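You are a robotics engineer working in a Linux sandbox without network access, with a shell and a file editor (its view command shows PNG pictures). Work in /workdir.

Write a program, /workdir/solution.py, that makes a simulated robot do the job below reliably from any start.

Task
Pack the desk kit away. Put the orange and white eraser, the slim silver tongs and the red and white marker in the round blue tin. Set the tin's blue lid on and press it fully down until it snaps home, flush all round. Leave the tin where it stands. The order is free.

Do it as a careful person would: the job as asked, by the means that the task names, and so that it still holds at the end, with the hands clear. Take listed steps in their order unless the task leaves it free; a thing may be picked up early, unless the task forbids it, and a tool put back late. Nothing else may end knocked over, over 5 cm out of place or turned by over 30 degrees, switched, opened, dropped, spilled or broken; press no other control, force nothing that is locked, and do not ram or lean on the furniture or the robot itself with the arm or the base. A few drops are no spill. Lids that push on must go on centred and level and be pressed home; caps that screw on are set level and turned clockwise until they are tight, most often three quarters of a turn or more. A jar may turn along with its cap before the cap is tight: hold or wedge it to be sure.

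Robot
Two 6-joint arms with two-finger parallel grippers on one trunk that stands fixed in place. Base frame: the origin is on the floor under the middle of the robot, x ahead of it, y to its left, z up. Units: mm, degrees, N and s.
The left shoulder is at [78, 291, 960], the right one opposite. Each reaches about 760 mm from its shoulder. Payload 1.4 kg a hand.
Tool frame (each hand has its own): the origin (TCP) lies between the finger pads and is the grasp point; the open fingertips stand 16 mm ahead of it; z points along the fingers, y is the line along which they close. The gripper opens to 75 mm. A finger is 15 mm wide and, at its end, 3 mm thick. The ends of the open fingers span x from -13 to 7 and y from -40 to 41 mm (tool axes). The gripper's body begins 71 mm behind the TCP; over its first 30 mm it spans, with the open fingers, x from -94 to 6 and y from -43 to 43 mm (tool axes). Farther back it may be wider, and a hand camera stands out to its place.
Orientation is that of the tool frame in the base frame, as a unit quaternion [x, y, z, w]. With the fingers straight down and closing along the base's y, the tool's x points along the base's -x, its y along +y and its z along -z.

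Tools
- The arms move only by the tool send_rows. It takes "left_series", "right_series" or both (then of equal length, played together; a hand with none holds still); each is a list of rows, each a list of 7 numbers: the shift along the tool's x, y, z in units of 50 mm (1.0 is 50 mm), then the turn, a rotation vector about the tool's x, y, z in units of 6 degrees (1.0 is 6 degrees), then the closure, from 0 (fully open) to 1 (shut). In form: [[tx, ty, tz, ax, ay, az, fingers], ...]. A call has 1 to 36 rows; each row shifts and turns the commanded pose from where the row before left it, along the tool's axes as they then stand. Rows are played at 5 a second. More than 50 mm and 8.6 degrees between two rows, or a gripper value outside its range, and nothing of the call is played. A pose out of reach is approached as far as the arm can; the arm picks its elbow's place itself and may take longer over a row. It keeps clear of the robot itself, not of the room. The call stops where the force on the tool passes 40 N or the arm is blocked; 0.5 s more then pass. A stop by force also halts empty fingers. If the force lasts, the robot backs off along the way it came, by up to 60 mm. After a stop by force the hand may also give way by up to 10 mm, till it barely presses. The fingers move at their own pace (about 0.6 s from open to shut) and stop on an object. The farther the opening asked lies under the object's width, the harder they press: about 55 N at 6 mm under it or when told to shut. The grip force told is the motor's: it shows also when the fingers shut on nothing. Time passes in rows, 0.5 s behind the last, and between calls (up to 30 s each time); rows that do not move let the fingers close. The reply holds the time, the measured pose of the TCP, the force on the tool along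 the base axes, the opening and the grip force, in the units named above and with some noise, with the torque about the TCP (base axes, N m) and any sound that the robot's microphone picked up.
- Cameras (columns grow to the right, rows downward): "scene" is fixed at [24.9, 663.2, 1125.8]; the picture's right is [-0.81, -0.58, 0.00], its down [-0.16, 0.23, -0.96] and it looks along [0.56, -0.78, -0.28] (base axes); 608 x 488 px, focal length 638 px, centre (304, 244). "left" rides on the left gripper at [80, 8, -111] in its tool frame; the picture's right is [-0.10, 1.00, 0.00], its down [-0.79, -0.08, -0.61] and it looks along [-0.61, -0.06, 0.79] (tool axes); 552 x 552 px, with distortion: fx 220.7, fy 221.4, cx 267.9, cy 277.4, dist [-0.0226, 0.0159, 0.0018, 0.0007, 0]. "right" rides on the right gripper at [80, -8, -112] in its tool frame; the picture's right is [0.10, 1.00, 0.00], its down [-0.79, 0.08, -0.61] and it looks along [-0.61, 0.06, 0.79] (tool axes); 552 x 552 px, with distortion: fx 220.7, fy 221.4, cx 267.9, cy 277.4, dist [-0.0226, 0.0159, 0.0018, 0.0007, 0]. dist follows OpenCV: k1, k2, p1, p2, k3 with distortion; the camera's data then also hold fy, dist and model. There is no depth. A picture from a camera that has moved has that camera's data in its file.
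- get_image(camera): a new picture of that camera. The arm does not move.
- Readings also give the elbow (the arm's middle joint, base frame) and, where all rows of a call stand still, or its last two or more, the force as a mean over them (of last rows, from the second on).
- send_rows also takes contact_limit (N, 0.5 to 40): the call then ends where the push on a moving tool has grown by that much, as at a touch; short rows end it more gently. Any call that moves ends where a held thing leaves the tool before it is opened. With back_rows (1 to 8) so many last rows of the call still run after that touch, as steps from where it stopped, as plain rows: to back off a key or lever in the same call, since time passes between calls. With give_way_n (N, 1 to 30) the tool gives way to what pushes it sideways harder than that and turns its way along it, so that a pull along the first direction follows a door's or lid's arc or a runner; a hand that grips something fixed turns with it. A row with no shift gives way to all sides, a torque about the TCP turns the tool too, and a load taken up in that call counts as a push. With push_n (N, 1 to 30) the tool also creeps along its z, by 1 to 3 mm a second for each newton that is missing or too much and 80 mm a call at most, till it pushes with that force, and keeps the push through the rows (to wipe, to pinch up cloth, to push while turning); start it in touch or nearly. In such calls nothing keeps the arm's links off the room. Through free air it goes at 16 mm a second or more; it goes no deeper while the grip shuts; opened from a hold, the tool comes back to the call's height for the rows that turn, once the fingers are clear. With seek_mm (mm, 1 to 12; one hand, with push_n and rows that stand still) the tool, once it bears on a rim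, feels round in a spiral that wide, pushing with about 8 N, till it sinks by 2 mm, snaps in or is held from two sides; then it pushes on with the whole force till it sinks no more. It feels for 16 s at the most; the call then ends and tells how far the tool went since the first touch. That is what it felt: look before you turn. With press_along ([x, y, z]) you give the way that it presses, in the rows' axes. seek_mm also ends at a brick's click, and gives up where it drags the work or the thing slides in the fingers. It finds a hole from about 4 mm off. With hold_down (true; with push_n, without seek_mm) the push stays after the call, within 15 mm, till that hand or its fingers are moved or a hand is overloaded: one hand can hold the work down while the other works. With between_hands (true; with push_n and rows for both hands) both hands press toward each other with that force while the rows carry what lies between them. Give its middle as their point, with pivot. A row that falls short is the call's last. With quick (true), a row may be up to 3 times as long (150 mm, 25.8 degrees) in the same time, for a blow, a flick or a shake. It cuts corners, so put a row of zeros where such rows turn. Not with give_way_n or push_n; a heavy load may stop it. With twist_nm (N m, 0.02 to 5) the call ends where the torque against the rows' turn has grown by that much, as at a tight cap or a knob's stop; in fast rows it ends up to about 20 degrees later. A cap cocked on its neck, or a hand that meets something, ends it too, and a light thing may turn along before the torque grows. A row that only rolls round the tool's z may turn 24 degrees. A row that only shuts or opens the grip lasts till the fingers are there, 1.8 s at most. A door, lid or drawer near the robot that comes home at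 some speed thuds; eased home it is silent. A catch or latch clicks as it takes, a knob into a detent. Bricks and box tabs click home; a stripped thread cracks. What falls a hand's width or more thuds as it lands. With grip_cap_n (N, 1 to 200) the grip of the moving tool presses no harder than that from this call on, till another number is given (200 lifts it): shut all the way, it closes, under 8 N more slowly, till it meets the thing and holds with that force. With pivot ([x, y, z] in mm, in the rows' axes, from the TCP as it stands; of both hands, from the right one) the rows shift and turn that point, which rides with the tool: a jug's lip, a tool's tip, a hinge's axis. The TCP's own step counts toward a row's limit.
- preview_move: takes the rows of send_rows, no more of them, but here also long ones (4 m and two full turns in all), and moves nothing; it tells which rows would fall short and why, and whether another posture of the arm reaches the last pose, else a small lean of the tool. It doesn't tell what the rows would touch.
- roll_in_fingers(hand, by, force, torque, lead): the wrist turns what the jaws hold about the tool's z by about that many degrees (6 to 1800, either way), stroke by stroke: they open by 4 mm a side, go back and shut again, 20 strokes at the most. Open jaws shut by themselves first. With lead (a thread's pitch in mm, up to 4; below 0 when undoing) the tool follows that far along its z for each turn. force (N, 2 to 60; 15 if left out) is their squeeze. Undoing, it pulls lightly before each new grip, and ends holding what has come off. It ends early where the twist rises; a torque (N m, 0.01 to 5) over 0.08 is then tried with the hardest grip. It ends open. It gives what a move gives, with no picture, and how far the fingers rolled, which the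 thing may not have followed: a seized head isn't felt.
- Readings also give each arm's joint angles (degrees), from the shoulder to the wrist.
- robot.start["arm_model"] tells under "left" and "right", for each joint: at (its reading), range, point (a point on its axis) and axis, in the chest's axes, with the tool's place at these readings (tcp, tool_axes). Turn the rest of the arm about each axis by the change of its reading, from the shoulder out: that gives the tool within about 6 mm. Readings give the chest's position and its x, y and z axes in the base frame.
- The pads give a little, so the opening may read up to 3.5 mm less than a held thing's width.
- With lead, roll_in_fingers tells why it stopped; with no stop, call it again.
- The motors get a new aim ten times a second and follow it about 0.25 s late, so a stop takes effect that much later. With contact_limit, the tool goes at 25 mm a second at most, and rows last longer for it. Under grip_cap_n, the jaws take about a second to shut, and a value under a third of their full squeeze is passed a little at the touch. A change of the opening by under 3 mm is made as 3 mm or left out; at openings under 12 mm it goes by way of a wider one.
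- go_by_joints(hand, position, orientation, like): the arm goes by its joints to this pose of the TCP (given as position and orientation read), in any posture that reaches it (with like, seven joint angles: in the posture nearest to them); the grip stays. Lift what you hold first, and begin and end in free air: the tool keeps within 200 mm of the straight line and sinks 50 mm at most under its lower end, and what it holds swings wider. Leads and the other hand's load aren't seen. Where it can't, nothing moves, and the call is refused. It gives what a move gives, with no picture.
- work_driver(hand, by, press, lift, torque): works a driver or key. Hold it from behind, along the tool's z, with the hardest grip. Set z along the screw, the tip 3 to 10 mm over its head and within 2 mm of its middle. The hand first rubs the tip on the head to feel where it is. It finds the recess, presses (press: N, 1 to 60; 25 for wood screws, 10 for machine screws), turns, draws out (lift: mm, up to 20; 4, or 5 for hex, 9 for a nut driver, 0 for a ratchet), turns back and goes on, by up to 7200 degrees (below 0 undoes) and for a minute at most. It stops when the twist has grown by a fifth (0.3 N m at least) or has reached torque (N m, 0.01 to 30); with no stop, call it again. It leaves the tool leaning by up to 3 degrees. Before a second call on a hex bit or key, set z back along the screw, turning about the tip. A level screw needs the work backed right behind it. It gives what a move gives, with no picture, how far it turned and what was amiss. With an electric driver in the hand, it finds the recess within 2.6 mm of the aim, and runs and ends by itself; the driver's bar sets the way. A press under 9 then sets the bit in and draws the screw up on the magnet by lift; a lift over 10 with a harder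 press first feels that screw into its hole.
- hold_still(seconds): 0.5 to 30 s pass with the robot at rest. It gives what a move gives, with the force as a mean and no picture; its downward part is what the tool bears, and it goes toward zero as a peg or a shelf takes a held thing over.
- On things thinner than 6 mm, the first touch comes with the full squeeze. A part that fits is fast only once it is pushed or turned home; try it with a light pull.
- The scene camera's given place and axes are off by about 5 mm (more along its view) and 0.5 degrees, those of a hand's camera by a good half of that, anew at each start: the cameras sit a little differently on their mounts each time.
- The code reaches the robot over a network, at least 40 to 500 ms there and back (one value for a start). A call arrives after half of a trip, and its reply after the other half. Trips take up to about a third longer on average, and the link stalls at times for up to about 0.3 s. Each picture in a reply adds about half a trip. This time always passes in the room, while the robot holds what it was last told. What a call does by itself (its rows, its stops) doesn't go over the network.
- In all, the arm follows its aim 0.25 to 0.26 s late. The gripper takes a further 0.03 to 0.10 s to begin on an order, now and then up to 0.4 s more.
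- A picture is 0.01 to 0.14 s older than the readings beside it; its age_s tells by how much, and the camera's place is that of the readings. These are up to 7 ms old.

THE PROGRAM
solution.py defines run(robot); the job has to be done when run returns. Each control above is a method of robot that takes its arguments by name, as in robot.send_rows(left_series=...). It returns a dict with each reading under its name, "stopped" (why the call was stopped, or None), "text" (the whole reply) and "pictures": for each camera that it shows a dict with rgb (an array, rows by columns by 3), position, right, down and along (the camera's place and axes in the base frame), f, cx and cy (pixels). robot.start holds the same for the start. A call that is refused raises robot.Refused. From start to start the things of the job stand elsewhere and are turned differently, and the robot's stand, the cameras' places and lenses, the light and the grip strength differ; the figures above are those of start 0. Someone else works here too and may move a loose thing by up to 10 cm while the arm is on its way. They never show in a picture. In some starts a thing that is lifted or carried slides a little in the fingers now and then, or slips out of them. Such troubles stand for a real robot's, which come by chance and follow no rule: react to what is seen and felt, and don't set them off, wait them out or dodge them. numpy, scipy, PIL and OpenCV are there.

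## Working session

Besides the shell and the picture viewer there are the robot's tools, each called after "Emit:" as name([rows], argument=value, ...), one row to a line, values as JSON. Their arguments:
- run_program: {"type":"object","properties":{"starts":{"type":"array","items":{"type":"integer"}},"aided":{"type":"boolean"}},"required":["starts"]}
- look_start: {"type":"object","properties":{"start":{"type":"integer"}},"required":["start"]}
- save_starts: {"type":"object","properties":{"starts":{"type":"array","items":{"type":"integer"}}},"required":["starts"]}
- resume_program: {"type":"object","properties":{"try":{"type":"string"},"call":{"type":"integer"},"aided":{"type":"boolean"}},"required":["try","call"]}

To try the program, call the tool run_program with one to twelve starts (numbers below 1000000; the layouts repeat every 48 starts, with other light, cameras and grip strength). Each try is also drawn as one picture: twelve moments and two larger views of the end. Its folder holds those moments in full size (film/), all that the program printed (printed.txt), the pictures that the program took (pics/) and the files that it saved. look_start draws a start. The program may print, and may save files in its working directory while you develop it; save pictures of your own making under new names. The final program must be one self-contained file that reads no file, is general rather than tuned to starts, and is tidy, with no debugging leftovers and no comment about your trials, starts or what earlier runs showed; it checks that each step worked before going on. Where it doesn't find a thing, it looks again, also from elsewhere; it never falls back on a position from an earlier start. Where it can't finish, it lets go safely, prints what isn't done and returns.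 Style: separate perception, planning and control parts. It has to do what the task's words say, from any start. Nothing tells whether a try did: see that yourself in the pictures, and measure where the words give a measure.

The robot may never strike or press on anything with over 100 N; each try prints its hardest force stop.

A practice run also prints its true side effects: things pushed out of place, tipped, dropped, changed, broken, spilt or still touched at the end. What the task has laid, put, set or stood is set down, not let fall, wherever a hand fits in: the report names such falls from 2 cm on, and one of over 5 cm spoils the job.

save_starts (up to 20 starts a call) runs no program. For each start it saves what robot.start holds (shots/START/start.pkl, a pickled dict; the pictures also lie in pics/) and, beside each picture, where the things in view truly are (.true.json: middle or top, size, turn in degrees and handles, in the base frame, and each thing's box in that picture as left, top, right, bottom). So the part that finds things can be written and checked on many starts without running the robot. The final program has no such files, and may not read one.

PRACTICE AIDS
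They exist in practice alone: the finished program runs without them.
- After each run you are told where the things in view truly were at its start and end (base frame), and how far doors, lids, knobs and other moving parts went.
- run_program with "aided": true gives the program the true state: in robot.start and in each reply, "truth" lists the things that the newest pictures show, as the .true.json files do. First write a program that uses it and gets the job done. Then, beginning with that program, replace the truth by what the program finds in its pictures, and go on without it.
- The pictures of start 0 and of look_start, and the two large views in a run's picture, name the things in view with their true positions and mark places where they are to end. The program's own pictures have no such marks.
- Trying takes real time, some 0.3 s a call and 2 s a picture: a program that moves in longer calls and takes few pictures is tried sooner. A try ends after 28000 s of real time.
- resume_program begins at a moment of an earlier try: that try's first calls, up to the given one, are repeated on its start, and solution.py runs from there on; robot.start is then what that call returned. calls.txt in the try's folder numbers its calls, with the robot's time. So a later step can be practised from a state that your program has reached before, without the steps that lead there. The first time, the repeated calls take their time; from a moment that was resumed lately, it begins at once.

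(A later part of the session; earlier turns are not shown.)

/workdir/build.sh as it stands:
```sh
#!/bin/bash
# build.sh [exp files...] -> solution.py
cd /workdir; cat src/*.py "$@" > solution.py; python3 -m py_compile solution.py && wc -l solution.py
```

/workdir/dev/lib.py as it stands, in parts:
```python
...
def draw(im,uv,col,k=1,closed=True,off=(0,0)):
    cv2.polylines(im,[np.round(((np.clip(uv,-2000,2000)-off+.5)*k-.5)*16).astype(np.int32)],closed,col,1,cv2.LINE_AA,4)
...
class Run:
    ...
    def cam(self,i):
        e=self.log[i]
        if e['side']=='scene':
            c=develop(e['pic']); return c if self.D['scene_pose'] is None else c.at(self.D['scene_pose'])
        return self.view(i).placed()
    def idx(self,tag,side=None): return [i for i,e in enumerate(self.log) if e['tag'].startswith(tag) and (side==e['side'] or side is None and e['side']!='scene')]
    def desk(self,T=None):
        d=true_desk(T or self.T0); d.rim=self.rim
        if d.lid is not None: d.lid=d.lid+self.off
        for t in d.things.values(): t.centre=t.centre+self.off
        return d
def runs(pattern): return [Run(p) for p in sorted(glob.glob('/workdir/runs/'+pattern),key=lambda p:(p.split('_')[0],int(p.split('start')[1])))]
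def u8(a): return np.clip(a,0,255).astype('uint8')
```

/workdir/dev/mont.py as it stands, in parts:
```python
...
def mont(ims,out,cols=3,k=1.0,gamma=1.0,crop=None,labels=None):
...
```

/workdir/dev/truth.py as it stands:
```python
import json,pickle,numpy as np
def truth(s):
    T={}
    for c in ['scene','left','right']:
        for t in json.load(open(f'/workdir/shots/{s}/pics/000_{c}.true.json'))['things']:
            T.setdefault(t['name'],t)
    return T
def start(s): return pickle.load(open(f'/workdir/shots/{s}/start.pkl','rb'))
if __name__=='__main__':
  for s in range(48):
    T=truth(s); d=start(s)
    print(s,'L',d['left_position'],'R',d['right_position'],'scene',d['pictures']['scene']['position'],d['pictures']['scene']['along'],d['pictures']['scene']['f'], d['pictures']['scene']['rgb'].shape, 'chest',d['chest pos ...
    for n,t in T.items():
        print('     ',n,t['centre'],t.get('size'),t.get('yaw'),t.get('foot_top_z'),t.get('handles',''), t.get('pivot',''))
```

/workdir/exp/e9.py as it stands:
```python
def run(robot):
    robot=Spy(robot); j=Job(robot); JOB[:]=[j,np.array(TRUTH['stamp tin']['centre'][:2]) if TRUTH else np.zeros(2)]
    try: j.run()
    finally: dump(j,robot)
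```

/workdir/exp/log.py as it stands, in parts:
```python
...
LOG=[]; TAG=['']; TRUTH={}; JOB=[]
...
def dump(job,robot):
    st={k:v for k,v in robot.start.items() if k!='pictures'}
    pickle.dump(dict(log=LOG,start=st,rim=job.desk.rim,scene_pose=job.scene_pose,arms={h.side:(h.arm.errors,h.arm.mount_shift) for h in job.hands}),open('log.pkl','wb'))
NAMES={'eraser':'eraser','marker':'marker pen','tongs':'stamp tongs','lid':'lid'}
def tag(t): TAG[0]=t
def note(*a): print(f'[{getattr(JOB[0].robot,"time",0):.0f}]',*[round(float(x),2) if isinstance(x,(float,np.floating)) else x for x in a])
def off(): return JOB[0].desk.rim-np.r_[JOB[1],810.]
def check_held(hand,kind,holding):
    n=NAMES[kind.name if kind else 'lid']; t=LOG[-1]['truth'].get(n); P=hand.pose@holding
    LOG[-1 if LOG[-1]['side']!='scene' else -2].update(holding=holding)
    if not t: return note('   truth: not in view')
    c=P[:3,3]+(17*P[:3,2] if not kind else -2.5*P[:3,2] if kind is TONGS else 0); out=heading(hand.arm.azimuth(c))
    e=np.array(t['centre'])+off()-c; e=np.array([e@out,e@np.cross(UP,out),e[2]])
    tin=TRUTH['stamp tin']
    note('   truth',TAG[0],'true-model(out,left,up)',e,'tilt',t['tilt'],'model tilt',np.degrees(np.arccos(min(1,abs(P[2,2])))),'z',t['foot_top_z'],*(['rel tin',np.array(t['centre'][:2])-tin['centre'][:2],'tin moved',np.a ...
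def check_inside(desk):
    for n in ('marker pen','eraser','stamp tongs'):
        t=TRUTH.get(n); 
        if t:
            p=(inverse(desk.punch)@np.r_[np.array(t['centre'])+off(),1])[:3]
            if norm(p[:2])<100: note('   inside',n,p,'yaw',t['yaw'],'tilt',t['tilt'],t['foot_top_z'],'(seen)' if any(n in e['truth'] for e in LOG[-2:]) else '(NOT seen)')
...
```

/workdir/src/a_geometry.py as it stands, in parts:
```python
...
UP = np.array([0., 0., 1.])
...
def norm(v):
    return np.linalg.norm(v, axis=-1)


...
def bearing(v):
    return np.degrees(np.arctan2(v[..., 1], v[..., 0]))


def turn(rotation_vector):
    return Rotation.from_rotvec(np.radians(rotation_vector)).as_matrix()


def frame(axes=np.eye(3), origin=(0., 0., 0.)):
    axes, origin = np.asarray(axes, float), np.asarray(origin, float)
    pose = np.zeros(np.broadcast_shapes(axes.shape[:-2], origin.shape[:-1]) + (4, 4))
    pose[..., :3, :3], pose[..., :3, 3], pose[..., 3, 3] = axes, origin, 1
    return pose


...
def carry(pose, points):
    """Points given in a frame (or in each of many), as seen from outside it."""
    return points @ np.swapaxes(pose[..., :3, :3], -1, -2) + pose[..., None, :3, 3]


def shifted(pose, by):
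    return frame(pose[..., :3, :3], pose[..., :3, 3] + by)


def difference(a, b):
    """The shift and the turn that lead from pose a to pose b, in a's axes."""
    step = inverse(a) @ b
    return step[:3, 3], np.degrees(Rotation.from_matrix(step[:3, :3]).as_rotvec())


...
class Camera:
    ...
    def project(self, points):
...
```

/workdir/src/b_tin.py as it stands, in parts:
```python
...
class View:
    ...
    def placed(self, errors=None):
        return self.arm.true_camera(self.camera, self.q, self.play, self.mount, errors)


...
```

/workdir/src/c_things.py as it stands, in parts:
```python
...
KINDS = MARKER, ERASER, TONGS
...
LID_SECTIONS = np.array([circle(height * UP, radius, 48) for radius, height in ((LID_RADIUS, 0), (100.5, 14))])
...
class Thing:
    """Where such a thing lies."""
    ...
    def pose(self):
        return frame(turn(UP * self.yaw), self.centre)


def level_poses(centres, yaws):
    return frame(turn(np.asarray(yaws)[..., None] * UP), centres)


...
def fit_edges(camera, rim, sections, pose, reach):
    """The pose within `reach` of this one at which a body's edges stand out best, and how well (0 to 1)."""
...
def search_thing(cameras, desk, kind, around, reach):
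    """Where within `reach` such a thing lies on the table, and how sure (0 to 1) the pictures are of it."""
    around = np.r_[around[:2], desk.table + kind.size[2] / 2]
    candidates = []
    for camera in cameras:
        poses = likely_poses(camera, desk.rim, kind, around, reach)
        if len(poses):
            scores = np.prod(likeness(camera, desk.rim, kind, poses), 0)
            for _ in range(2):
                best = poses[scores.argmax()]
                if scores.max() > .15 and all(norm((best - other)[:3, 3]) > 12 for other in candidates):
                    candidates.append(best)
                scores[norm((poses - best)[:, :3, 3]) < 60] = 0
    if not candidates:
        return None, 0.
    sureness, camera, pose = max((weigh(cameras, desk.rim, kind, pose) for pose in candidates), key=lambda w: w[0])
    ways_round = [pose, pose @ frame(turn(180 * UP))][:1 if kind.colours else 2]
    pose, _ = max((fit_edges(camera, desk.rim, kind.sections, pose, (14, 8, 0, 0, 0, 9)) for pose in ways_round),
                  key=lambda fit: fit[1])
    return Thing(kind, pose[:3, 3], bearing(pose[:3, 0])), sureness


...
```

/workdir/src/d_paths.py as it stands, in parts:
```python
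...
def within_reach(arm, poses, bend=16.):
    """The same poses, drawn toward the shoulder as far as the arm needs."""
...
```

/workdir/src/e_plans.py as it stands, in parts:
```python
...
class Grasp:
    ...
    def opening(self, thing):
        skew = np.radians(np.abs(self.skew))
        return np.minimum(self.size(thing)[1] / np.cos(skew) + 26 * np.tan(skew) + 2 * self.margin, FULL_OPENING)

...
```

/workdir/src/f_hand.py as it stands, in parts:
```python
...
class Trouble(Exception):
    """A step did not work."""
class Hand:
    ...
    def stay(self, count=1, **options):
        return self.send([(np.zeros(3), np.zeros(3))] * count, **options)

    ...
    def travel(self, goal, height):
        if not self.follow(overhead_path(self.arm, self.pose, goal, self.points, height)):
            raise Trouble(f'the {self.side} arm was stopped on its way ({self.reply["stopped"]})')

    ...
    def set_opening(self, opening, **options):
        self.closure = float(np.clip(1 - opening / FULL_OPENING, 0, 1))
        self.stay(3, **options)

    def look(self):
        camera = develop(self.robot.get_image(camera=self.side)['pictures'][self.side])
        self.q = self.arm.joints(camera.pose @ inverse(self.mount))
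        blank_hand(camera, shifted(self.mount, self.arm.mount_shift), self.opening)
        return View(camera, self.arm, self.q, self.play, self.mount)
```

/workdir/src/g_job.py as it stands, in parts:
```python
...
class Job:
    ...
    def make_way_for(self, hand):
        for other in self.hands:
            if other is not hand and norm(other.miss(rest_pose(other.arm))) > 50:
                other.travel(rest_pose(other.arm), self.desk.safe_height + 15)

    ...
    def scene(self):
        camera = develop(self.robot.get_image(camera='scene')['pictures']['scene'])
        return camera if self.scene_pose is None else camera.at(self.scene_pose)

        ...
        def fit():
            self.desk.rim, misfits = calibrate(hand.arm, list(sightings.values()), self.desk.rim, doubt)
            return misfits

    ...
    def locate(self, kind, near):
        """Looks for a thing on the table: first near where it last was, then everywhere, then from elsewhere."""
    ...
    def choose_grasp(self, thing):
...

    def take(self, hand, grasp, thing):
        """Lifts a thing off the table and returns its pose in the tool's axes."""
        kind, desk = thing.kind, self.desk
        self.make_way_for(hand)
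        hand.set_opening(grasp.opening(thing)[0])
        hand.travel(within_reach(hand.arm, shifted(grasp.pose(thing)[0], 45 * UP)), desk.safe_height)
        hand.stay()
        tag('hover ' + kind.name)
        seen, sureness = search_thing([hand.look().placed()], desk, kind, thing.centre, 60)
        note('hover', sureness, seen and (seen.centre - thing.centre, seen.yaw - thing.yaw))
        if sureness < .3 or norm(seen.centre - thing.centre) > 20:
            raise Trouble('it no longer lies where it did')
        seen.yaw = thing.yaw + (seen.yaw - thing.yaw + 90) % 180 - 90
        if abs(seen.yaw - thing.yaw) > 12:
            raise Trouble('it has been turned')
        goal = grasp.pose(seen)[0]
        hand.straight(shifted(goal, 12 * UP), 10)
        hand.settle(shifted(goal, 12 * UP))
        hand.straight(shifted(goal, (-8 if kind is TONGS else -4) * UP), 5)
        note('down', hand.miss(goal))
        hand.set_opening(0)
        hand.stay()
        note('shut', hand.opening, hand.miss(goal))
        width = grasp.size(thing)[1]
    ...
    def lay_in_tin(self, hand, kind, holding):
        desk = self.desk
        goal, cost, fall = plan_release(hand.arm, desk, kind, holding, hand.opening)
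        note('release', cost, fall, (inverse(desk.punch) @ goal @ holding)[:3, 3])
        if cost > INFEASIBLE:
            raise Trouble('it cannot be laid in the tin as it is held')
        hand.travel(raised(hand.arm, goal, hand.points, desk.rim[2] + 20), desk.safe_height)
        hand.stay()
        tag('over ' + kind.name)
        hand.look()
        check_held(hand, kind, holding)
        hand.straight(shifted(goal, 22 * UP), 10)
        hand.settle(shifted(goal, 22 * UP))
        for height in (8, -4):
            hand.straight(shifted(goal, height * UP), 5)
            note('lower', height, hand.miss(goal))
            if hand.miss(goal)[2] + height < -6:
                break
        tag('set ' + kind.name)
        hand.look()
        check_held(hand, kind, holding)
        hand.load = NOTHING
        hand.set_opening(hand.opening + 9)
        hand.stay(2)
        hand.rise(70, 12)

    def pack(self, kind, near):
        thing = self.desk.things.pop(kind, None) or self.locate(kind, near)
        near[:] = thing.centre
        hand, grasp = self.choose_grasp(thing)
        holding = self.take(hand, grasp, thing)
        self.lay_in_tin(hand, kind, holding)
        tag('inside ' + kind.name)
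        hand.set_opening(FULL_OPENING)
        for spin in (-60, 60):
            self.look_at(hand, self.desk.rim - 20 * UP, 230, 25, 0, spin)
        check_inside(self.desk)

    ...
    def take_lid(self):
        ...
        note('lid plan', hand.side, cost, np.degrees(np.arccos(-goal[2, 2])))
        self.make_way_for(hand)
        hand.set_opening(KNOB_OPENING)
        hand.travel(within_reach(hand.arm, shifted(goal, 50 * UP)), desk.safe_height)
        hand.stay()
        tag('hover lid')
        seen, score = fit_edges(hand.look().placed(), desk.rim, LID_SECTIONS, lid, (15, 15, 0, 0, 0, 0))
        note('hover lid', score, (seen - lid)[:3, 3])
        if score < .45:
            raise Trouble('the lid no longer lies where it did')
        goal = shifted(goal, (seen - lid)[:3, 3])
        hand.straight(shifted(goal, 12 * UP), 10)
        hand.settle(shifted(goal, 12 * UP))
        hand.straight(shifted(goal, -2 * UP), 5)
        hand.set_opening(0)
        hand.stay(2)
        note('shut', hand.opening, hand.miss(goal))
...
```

```bash
cd /workdir && cat runs/017_start2/printed.txt | cut -c1-260 | head -120; cat dev/mont.py; ls runs | tail -5
```

```text
[33] cal left [0, 1, 2, 3, 4, 5, 6, 7] [0.48, 0.46, 0.39, 0.37, 0.25, 0.42, 0.33, 0.29] [588.7  28.6 809.6] [-3.9 -0.3  6.1]
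[81] cal right [0, 1, 2, 3, 4, 5, 6, 7] [0.39, 0.27, 0.26, 0.28, 0.38, 0.23, 0.22, 0.2] [588.7  28.6 809.6] [ 4.8 -0.1 -3.1]
[91] found marker 0.84
[91] found eraser 0.93
[91] found tongs 0.8
[91] plan left 0.87 Grasp(crosswise=False, lean=array([41.3]), along=array([14.8]), roll=array([-2.1]), skew=array([0.9]), side=array([-0.8]), margin=array([13.7]))
[117] hover 0.4 (array([-67.3, -21.2,   0. ]), np.float64(-0.2049796209137753))
marker: it no longer lies where it did
[130] locate marker 0.87 [604.6 197.3 733.6]
[130] plan left 0.92 Grasp(crosswise=False, lean=array([41.5]), along=array([-11.3]), roll=array([-10.1]), skew=array([2.7]), side=array([-1.]), margin=array([11.7]))
[138] hover 0.77 (array([0.5, 0.1, 0. ]), np.float64(0.5947460561871791))
[142] down [-1.  -0.1 -1.6]
[144] shut 15.5 [-4.8  0.3 -3.7]
[146]    truth held marker true-model(out,left,up) [-19.2  -5.5 -52.6] tilt 30 model tilt 1.2 z [722.0, 749.0]
[146] release 0.15 5.04 [ -1.5 -37.8 -29.9]
   !! 148.6 stopped in row 1 (left hand): the held thing left the tool; the commanded pose is now the measured one ['stopped in row 1 (left hand): the held thing left the tool; the commanded pose is now the measured one']
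marker: it slipped out of the fingers
[160] locate marker 0.87 [585.8 228.4 733.6]
[160] plan left 0.86 Grasp(crosswise=False, lean=array([38.4]), along=array([21.3]), roll=array([3.1]), skew=array([2.3]), side=array([-0.5]), margin=array([12.3]))
[169] hover 0.56 (array([-0.2,  0.8,  0. ]), np.float64(0.3428949688053162))
[172] down [ 1.2 -1.1  0. ]
[175] shut 16.6 [-0.8  1.6  0.6]
[176]    truth held marker true-model(out,left,up) [-0.2 -2.1 -0.9] tilt 148 model tilt 0.04 z [766.0, 793.0]
[176] release 0.37 6.19 [ -0.2 -37.5 -28.8]
[182]    truth over marker true-model(out,left,up) [ 1.   1.7 -1.1] tilt 146 model tilt 9.09 z [826.0, 874.0]
[187] lower 8 [  1.   -0.2 -10.3]
[188] lower -4 [-0.2  0.6  0.5]
[188]    truth set marker true-model(out,left,up) [ 0.4  1.6 -0.9] tilt 146 model tilt 9.37 z [756.0, 805.0]
[204]    inside marker pen [  3.  -39.1 -35. ] yaw -6.0 tilt 164 [763.0, 788.0] (seen)
[204] plan right 0.5 Grasp(crosswise=False, lean=array([35.4]), along=array([-1.2]), roll=array([3.2]), skew=array([4.2]), side=array([0.2]), margin=array([12.8]))
[221] hover 0.4 (array([-33. ,  12.4,   0. ]), np.float64(-79.34457780226771))
eraser: it no longer lies where it did
[234] locate eraser 0.87 [446.8 -18.5 730.6]
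[234] plan right 0.51 Grasp(crosswise=False, lean=array([29.3]), along=array([3.3]), roll=array([5.7]), skew=array([1.2]), side=array([0.6]), margin=array([11.4]))
[248] hover 0.44 (array([-36.5, -21.4,   0. ]), np.float64(-75.02487402623356))
eraser: it no longer lies where it did
[260] locate eraser 0.87 [446.7 -18.6 730.6]
[260] plan right 0.55 Grasp(crosswise=False, lean=array([32.]), along=array([3.6]), roll=array([5.7]), skew=array([2.3]), side=array([0.9]), margin=array([11.7]))
[273] hover 0.31 (array([-41.9, -46.5,   0. ]), np.float64(-193.8224051311295))
eraser: it no longer lies where it did
[286] locate eraser 0.87 [446.9 -18.3 730.6]
[286] plan right 0.57 Grasp(crosswise=False, lean=array([29.2]), along=array([0.1]), roll=array([4.4]), skew=array([2.3]), side=array([0.1]), margin=array([11.2]))
[299] hover 0.26 (array([-40.7, -56.7,   0. ]), np.float64(-196.8169834862183))
eraser: it no longer lies where it did
[304] plan left 0.55 Grasp(crosswise=False, lean=array([33.4]), along=array([-9.2]), roll=array([0.1]), skew=array([-0.7]), side=array([0.6]), margin=array([12.4]))
[316] hover 0.77 (array([ 0.2, -2.1,  0. ]), np.float64(-0.7471624408300102))
[322] down [ 1.1 -0.9  1.8]
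[324] shut 6.9 [-2.3 -1.3  1.9]
[326]    truth held tongs true-model(out,left,up) [-1.3 -0.7  1.2] tilt 0 model tilt 0.71 z [776.0, 779.0]
[326] release 0.23 8.19 [ -8.9 -36.5 -32.2]
[331]    truth over tongs true-model(out,left,up) [-0.1 -0.1  1.4] tilt 10 model tilt 9.9 z [829.0, 840.0]
[337] lower 8 [ -1.1   1.2 -12.6]
[338] lower -4 [-6.4  3.2 -8.7]
[338]    truth set tongs true-model(out,left,up) [0.7 0.5 1.7] tilt 11 model tilt 10.7 z [782.0, 790.0]
[355]    inside marker pen [ -1.5 -57.  -57. ] yaw 0.0 tilt 102 [740.0, 767.0] (seen)
[355]    inside stamp tongs [ -1. -39. -42.] yaw 89.0 tilt 0 [767.0, 770.0] (seen)
[355] lid plan right 0.25 40.06
[365] hover lid 0.5 [ 0.  -0.8  0. ]
[374] shut 19.9 [-2.6  0.5 -3.3]
[376]    truth held lid true-model(out,left,up) [-0.6  1.7 -0.1] tilt 1 model tilt 1.08 z [758.0, 797.0] rel tin [ -54. -242.] tin moved [0. 0.]
[380]    truth over lid true-model(out,left,up) [-0.5 -1.6 -0.9] tilt 1 model tilt 1.06 z [830.0, 869.0] rel tin [-8. -9.] tin moved [0. 0.]
[384]    truth near lid true-model(out,left,up) [-1.4 -1.4 -0.8] tilt 3 model tilt 3.59 z [815.0, 863.0] rel tin [-7. -5.] tin moved [0. 0.]
[386] way (-7, -4, 4) [ 1.5  0.4 -3. ]
[387] way (-3, -5, 4) [ 0.6  0.3 -2.6]
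[388] way (4, -5, 4) [2.4 1.7 1.7]
[389] way (4, -8, 2) [2.  0.8 1.3]
[390] way (3, -12, 0) [ 1.7  0.8 -0.3]
   !! 390.7 None ['heard: snap']
[391] way (2, -18, 0) [ 0.5  0.5 -3.9]
[391]    truth on lid true-model(out,left,up) [-0.7  0.  -0.3] tilt 0 model tilt 0.21 z [796.0, 830.0] rel tin [0. 0.] tin moved [0. 0.]
[393] press 5 [ 0.2 -0.8  0.6] [6.9, 3.5, 5.5]
[393]    truth pressed lid true-model(out,left,up) [ 0.1 -1.   0.3] tilt 0 model tilt 0.22 z [796.0, 830.0] rel tin [0. 0.] tin moved [0. 0.]
[405]    closed [570.0, 25.0, 813.0] 0 [796.0, 830.0] [570.0, 25.0, 767.0]
import sys,cv2,numpy as np
def mont(ims,out,cols=3,k=1.0,gamma=1.0,crop=None,labels=None):
    L=[]
    for i,a in enumerate(ims):
        if isinstance(a,str): 
            lab=a.split('/')[-1]; a=cv2.imread(a)
        else: lab=str(i); a=np.ascontiguousarray(a[...,::-1])
        if labels: lab=labels[i]
        if crop: a=a[crop[1]:crop[3],crop[0]:crop[2]]
        a=(255*(a/255.)**gamma).astype('uint8')
        a=cv2.resize(a,None,fx=k,fy=k,interpolation=cv2.INTER_CUBIC if k>1 else cv2.INTER_AREA)
        cv2.putText(a,lab,(4,14),0,0.45,(0,255,0),1); L.append(a)
    h=max(a.shape[0] for a in L); w=max(a.shape[1] for a in L)
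    im=np.zeros((h*((len(L)+cols-1)//cols),w*cols,3),'uint8')
    for i,a in enumerate(L): im[h*(i//cols):h*(i//cols)+a.shape[0],w*(i%cols):w*(i%cols)+a.shape[1]]=a
    cv2.imwrite(out,im)
016_start5
016_start6
016_start9
017_start1
017_start2
```

```bash
cd /workdir && cat > dev/t60.py <<'E'
from lib import *
R=Run('017_start2')
ims=[];labels=[]
for i in R.idx('hover'):
    e=R.log[i]; c=R.cam(i); im=u8(c.rgb).copy()
    d=R.desk(e['known'])
    for k,t in d.things.items():
        for sec in k.sections: draw(im,c.project(carry(t.pose,sec)),(0,255,0))
    ims.append(im); labels.append(f"{i} {e['tag']} {e['side']}")
mont(ims,'/workdir/pics/t60.png',3,1,1.,labels)
E
cd dev && python3 t60.py
```

```text
Traceback (most recent call last):
  File "/workdir/dev/t60.py", line 10, in <module>
    mont(ims,'/workdir/pics/t60.png',3,1,1.,labels)
    ~~~~^^^^^^^^^^^^^^^^^^^^^^^^^^^^^^^^^^^^^^^^^^^
  File "/workdir/dev/mont.py", line 9, in mont
    if crop: a=a[crop[1]:crop[3],crop[0]:crop[2]]
               ~^^^^^^^^^^^^^^^^^^^^^^^^^^^^^^^^^
TypeError: slice indices must be integers or None or have an __index__ method
```

```bash
cd /workdir/dev && sed -i 's/3,1,1.,labels)/3,1,1.,labels=labels)/' t60.py && python3 t60.py
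```

```text
(no output)
```

View /workdir/pics/t60.png

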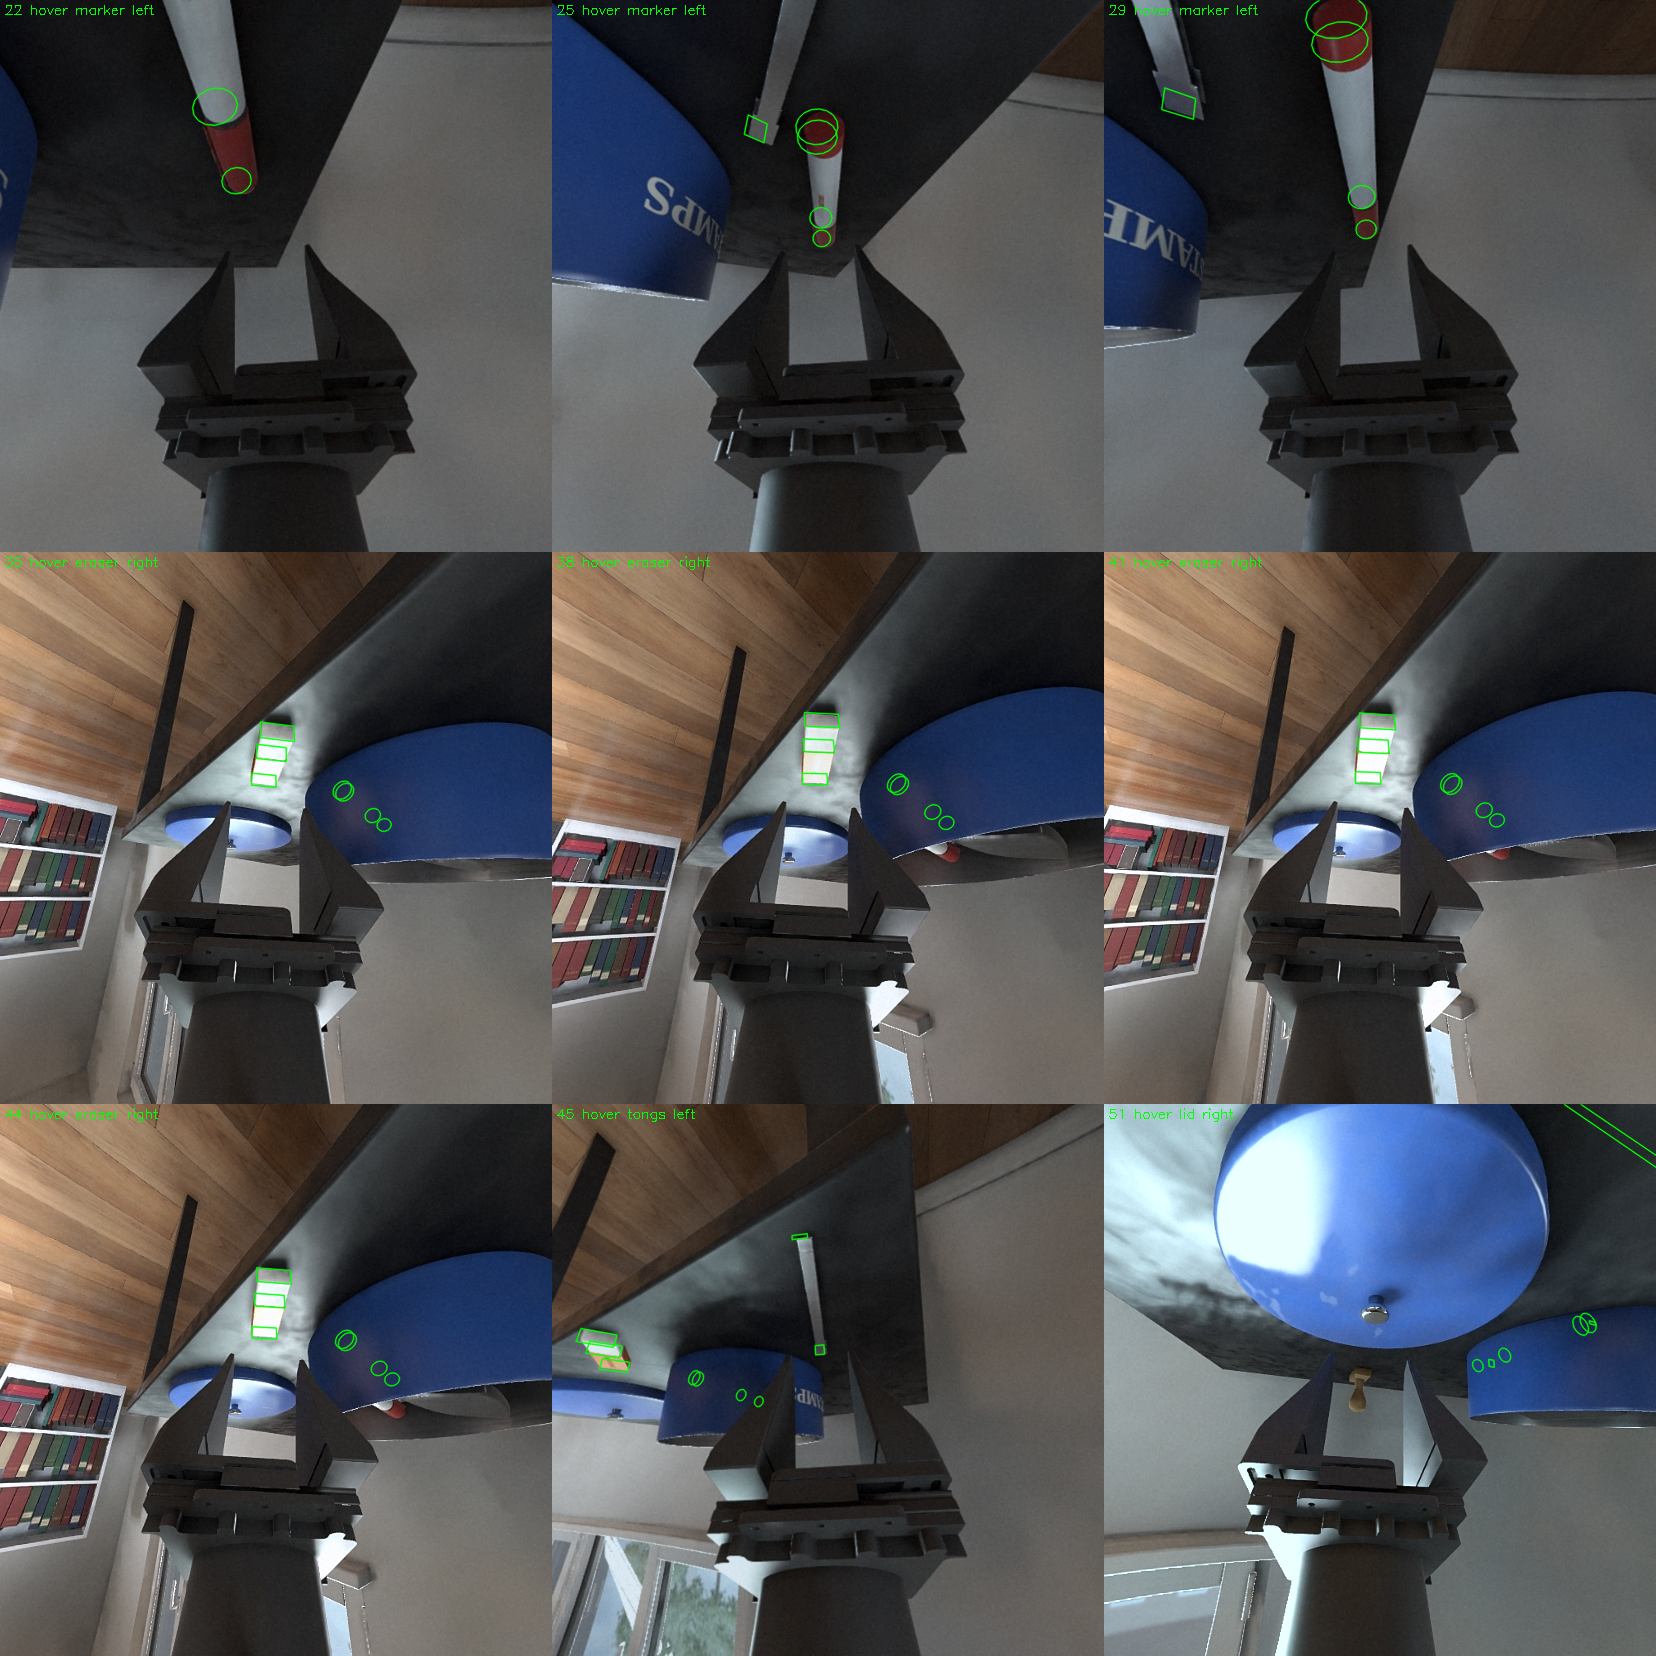

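```bash
cd /workdir && cat > dev/t61.py <<'E'
from lib import *
for R in runs('017_*'):
  for i in R.idx('hover'):
    e=R.log[i]; c=R.cam(i); d=R.desk(e['known']); n=e['tag'].split()[1]
    if n=='lid': 
        P=frame(origin=d.lid); secs=LID_SECTIONS; reach=(15,15,0,0,0,0)
    else:
        k=[k for k in KINDS if k.name==n][0]; P=d.things[k].pose; secs=k.sections; reach=(14,8,0,0,0,9)
    out=[]
    for sh in ([3,2,0],[25,0,0],[-25,0,0],[0,30,0],[0,-30,0],[50,20,0]):
        p,s=fit_edges(c,R.rim,secs,P@frame(origin=sh),reach)
        out.append(f"{s:.2f}{difference(P,p)[0][:2]}")
    print(R.name,i,n,*out)
R=Run('017_start1')
ims=[];labels=[]
for t in ('held','over','set','inside'):
  for i in R.idx(t):
    e=R.log[i]; c=R.cam(i); im=u8(c.rgb).copy()
    if t=='inside' and i+1 not in R.idx(t): continue
    ims.append(im); labels.append(f"{i} {e['tag']} {e['side']}")
mont(ims,'/workdir/pics/t61.png',4,.8,.8,labels=labels)
E
cd dev && python3 t61.py
```

```text
017_start1 22 marker 0.67[1.5 2. ] 0.61[9.3 1.9] 0.68[-42.5   2.4] 0.34[10.6 19.8] 0.19[ 14.7 -20. ] 0.30[49.5 10.2]
017_start1 28 eraser 0.64[0.1 0.2] 0.46[11.   0.4] 0.44[-37.3  -2. ] 0.43[-1.5 22.8] 0.41[ -5.8 -22.4] 0.18[32. 22.]
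017_start1 34 tongs 0.73[-0.7  0.5] 0.64[8.3 0.4] 0.68[-6.8  0.6] 0.28[-12.3  33.9] 0.14[ -7.7 -40.7] 0.33[61.1  9.5]
017_start1 40 lid 0.63[ 2.8 -2.7] 0.51[ 5.5 -2.6] 0.25[-5.5  0.6] 0.13[-12.7  14.7] 0.23[ -3.3 -10.5] 0.11[52.4 28.7]
017_start2 22 marker 0.74[-0.   3.6] 0.56[10.3  3.7] 0.69[-34.2   3.5] 0.40[-5.  21.4] 0.24[ 10.9 -19.6] 0.37[32.1 22. ]
017_start2 25 marker 0.69[0.9 3.7] 0.52[28.5  3.8] 0.49[-8.1  3.5] 0.35[10.3 21.6] 0.27[-12.8 -35.9] 0.34[66.8 10. ]
017_start2 29 marker 0.71[0.2 1.5] 0.61[18.6  1.6] 0.71[-14.4   1.6] 0.38[-8.4 35.6] 0.28[  9.9 -19.3] 0.39[44.9 19.8]
017_start2 35 eraser 0.51[0.4 0.9] 0.42[6.8 1.9] 0.37[-12.9  -0.6] 0.32[11.9 21.7] 0.30[ 14.7 -22.4] 0.24[35.1 19.9]
017_start2 38 eraser 0.55[ 0.5 -0.2] 0.47[ 8.2 -0.3] 0.42[-11.1  -0.3] 0.31[-4.9 21.8] 0.30[ 10.6 -21.7] 0.25[33.2 19.5]
017_start2 41 eraser 0.50[ 1.  -0.4] 0.43[10.4 -0.4] 0.40[-11.   -0.7] 0.30[ 1.3 22.4] 0.31[ 13.6 -23.3] 0.23[37.5 20.6]
017_start2 44 eraser 0.54[ 1.1 -0.3] 0.47[ 8.8 -0.3] 0.42[-10.6  -0.4] 0.33[ 3.4 21.7] 0.30[ 12.  -22.4] 0.25[32.4 19.7]
017_start2 45 tongs 0.78[-1. -2.] 0.68[16.9 -2.1] 0.71[-7.3 -2. ] 0.22[ 2.3 34.7] 0.22[ -5.5 -20.2] 0.30[60.1  9.6]
017_start2 51 lid 0.50[ 1.2 -1.6] 0.39[ 5.5 -2. ] 0.30[-6.2  2. ] 0.21[10.  10.5] 0.27[ -5.4 -10.5] 0.15[58.9 24.9]
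```

View /workdir/pics/t61.png

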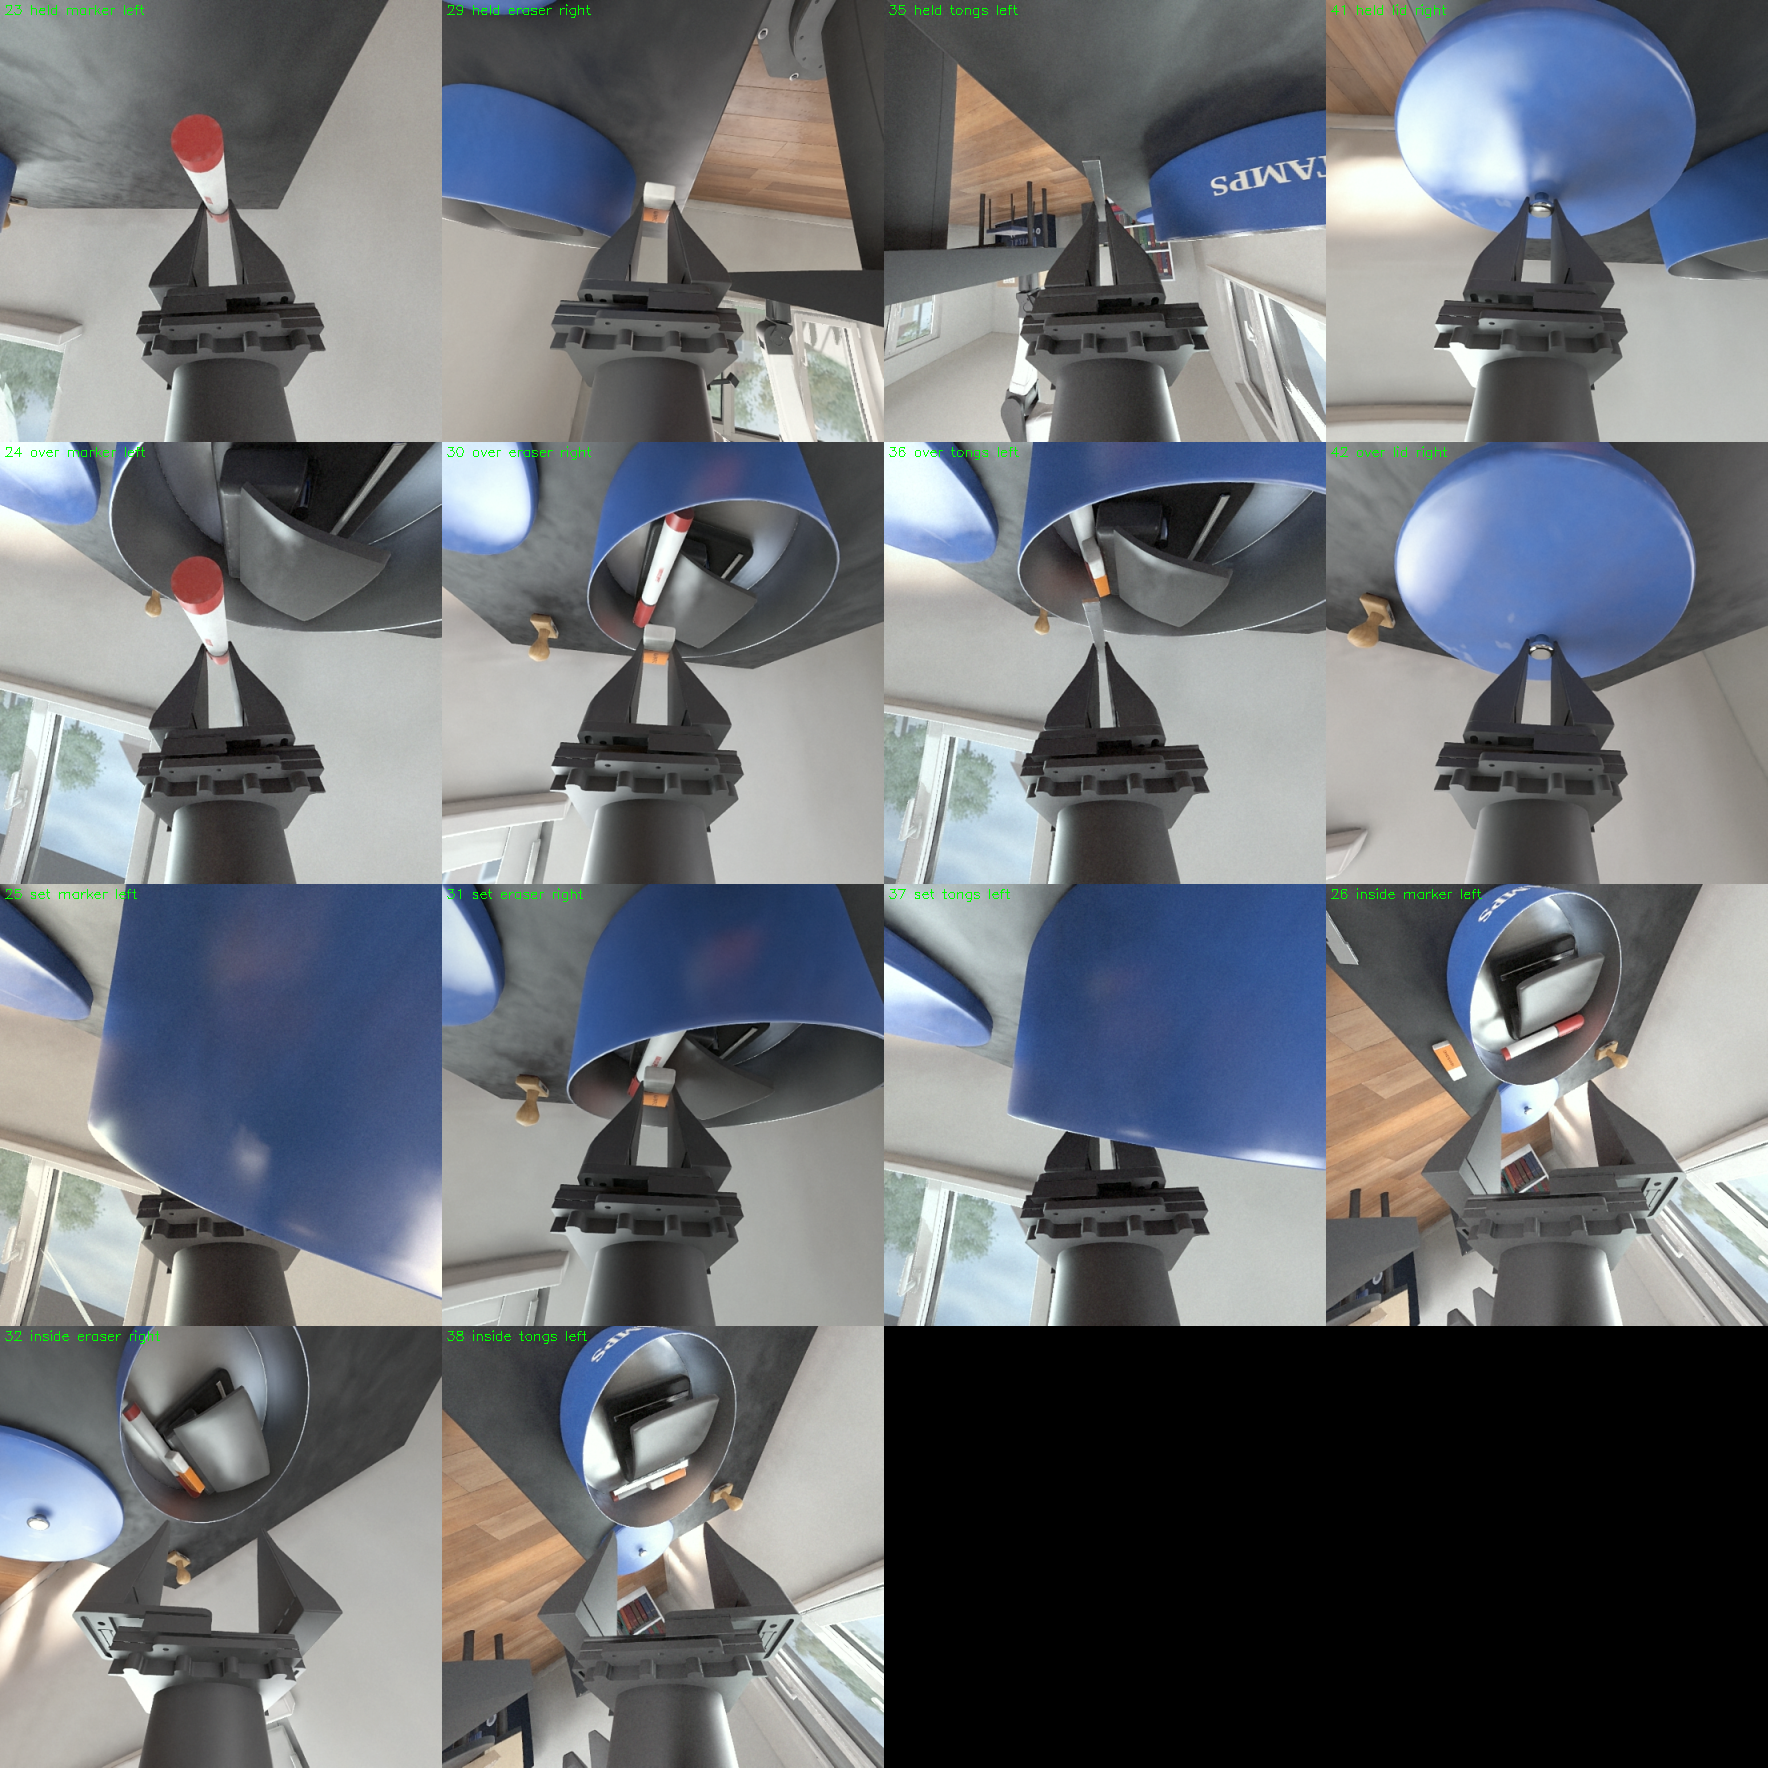

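```bash
cd /workdir && python3 - <<'E'
import re
p='src/c_things.py'; s=open(p).read()
s=s.replace('''    ways_round = [pose, pose @ frame(turn(180 * UP))][:1 if kind.colours else 2]
    pose, _ = max((fit_edges(camera, desk.rim, kind.sections, pose, (14, 8, 0, 0, 0, 9)) for pose in ways_round),
                  key=lambda fit: fit[1])
    return Thing(kind, pose[:3, 3], bearing(pose[:3, 0])), sureness
''','''    return fit_thing(camera, desk.rim, kind, pose)[0], sureness


def fit_thing(camera, rim, kind, pose):
    """The thing lying near this pose whose edges stand out best, and how well (0 to 1)."""
    ways_round = [pose, pose @ frame(turn(180 * UP))][:1 if kind.colours else 2]
    pose, contrast = max((fit_edges(camera, rim, kind.sections, pose, (14, 8, 0, 0, 0, 9)) for pose in ways_round),
                         key=lambda fit: fit[1])
    return Thing(kind, pose[:3, 3], bearing(pose[:3, 0])), contrast


def recheck(camera, desk, thing):
    """The thing as a picture from close by shows it, or None unless it lies about where it did."""
    found, sureness = search_thing([camera], desk, thing.kind, thing.centre, 100)
    guesses = [thing, found] if sureness > .3 else [thing]
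    fits = [fit_thing(camera, desk.rim, thing.kind, guess.pose) for guess in guesses]
    note('recheck', sureness, *[(round(c, 2), t.centre[:2] - thing.centre[:2], round(t.yaw - thing.yaw, 1)) for t, c in fits])
    seen, contrast = max(fits, key=lambda fit: fit[1])
    seen.yaw = thing.yaw + (seen.yaw - thing.yaw + 90) % 180 - 90
    return seen if contrast > .45 and thing.matches(seen) else None
''')
s=s.replace('''        return frame(turn(UP * self.yaw), self.centre)

''','''        return frame(turn(UP * self.yaw), self.centre)

    def matches(self, other):
        return norm(other.centre - self.centre) < 9 and abs((other.yaw - self.yaw + 90) % 180 - 90) < 7

''',1)
open(p,'w').write(s)
p='src/g_job.py'; s=open(p).read()
a=s.index('    def take(self, hand, grasp, thing):'); b=s.index("        goal = grasp.pose(seen)[0]")
s=s[:a]+'''    def approach(self, thing):
        """Brings a hand just above a thing; returns the hand, its grasp and the thing as it now lies."""
        confirmed = False
        for _ in range(4):
            hand, grasp = self.choose_grasp(thing)
            self.make_way_for(hand)
            hand.set_opening(grasp.opening(thing)[0])
            hand.travel(within_reach(hand.arm, shifted(grasp.pose(thing)[0], 45 * UP)), self.desk.safe_height)
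            hand.stay()
            tag('hover ' + thing.kind.name)
            seen = recheck(hand.look().placed(), self.desk, thing)
            check_lying(thing, seen)
            if seen or confirmed:
                return hand, grasp, seen or thing
            before, thing = thing, self.locate(thing.kind, thing.centre)
            confirmed = thing.matches(before)
        raise Trouble('it does not lie still')

    def take(self, hand, grasp, thing):
        """Lifts a thing off the table and returns its pose in the tool's axes."""
        kind, seen = thing.kind, thing
'''+s[b:]
s=s.replace('''        near[:] = thing.centre
        hand, grasp = self.choose_grasp(thing)
''','''        hand, grasp, thing = self.approach(thing)
        near[:] = thing.centre
''')
s=s.replace('''        tag('over ' + kind.name)
        hand.look()
''','''        tag('over ' + kind.name)
        self.scene()
        hand.look()
''')
s=s.replace("if score < .45:","if score < .38:")
open(p,'w').write(s)
p='exp/log.py'; s=open(p).read()
s=s.replace('''def check_inside(desk):''','''def check_lying(thing,seen):
    t=LOG[-1]['truth'].get(NAMES[thing.kind.name]); LOG[-1].update(prior=(thing.centre,thing.yaw))
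    if t:
        c=np.array(t['centre'])+off(); R=thing.pose[:3,:3]
        note('   truth hover: true-prior',((c-thing.centre)@R)[:2],'true-seen',seen and ((c-seen.centre)@R)[:2])
def check_inside(desk):''')
s=s.replace('''    LOG[-1 if LOG[-1]['side']!='scene' else -2].update(holding=holding)''','''    LOG[-1 if LOG[-1]['side']!='scene' else -2].update(holding=holding)''')
s=s.replace("pickle.dump(dict(log=LOG,","pickle.dump(dict(log=LOG,punch=job.desk.punch_yaw,")
open(p,'w').write(s)
E
./build.sh exp/log.py exp/e9.py; df -h /workdir | tail -1; du -sh runs
```

```text
1592 solution.py
/dev/vda        252G  2.8G   79G   4% /
1.1G	runs
```

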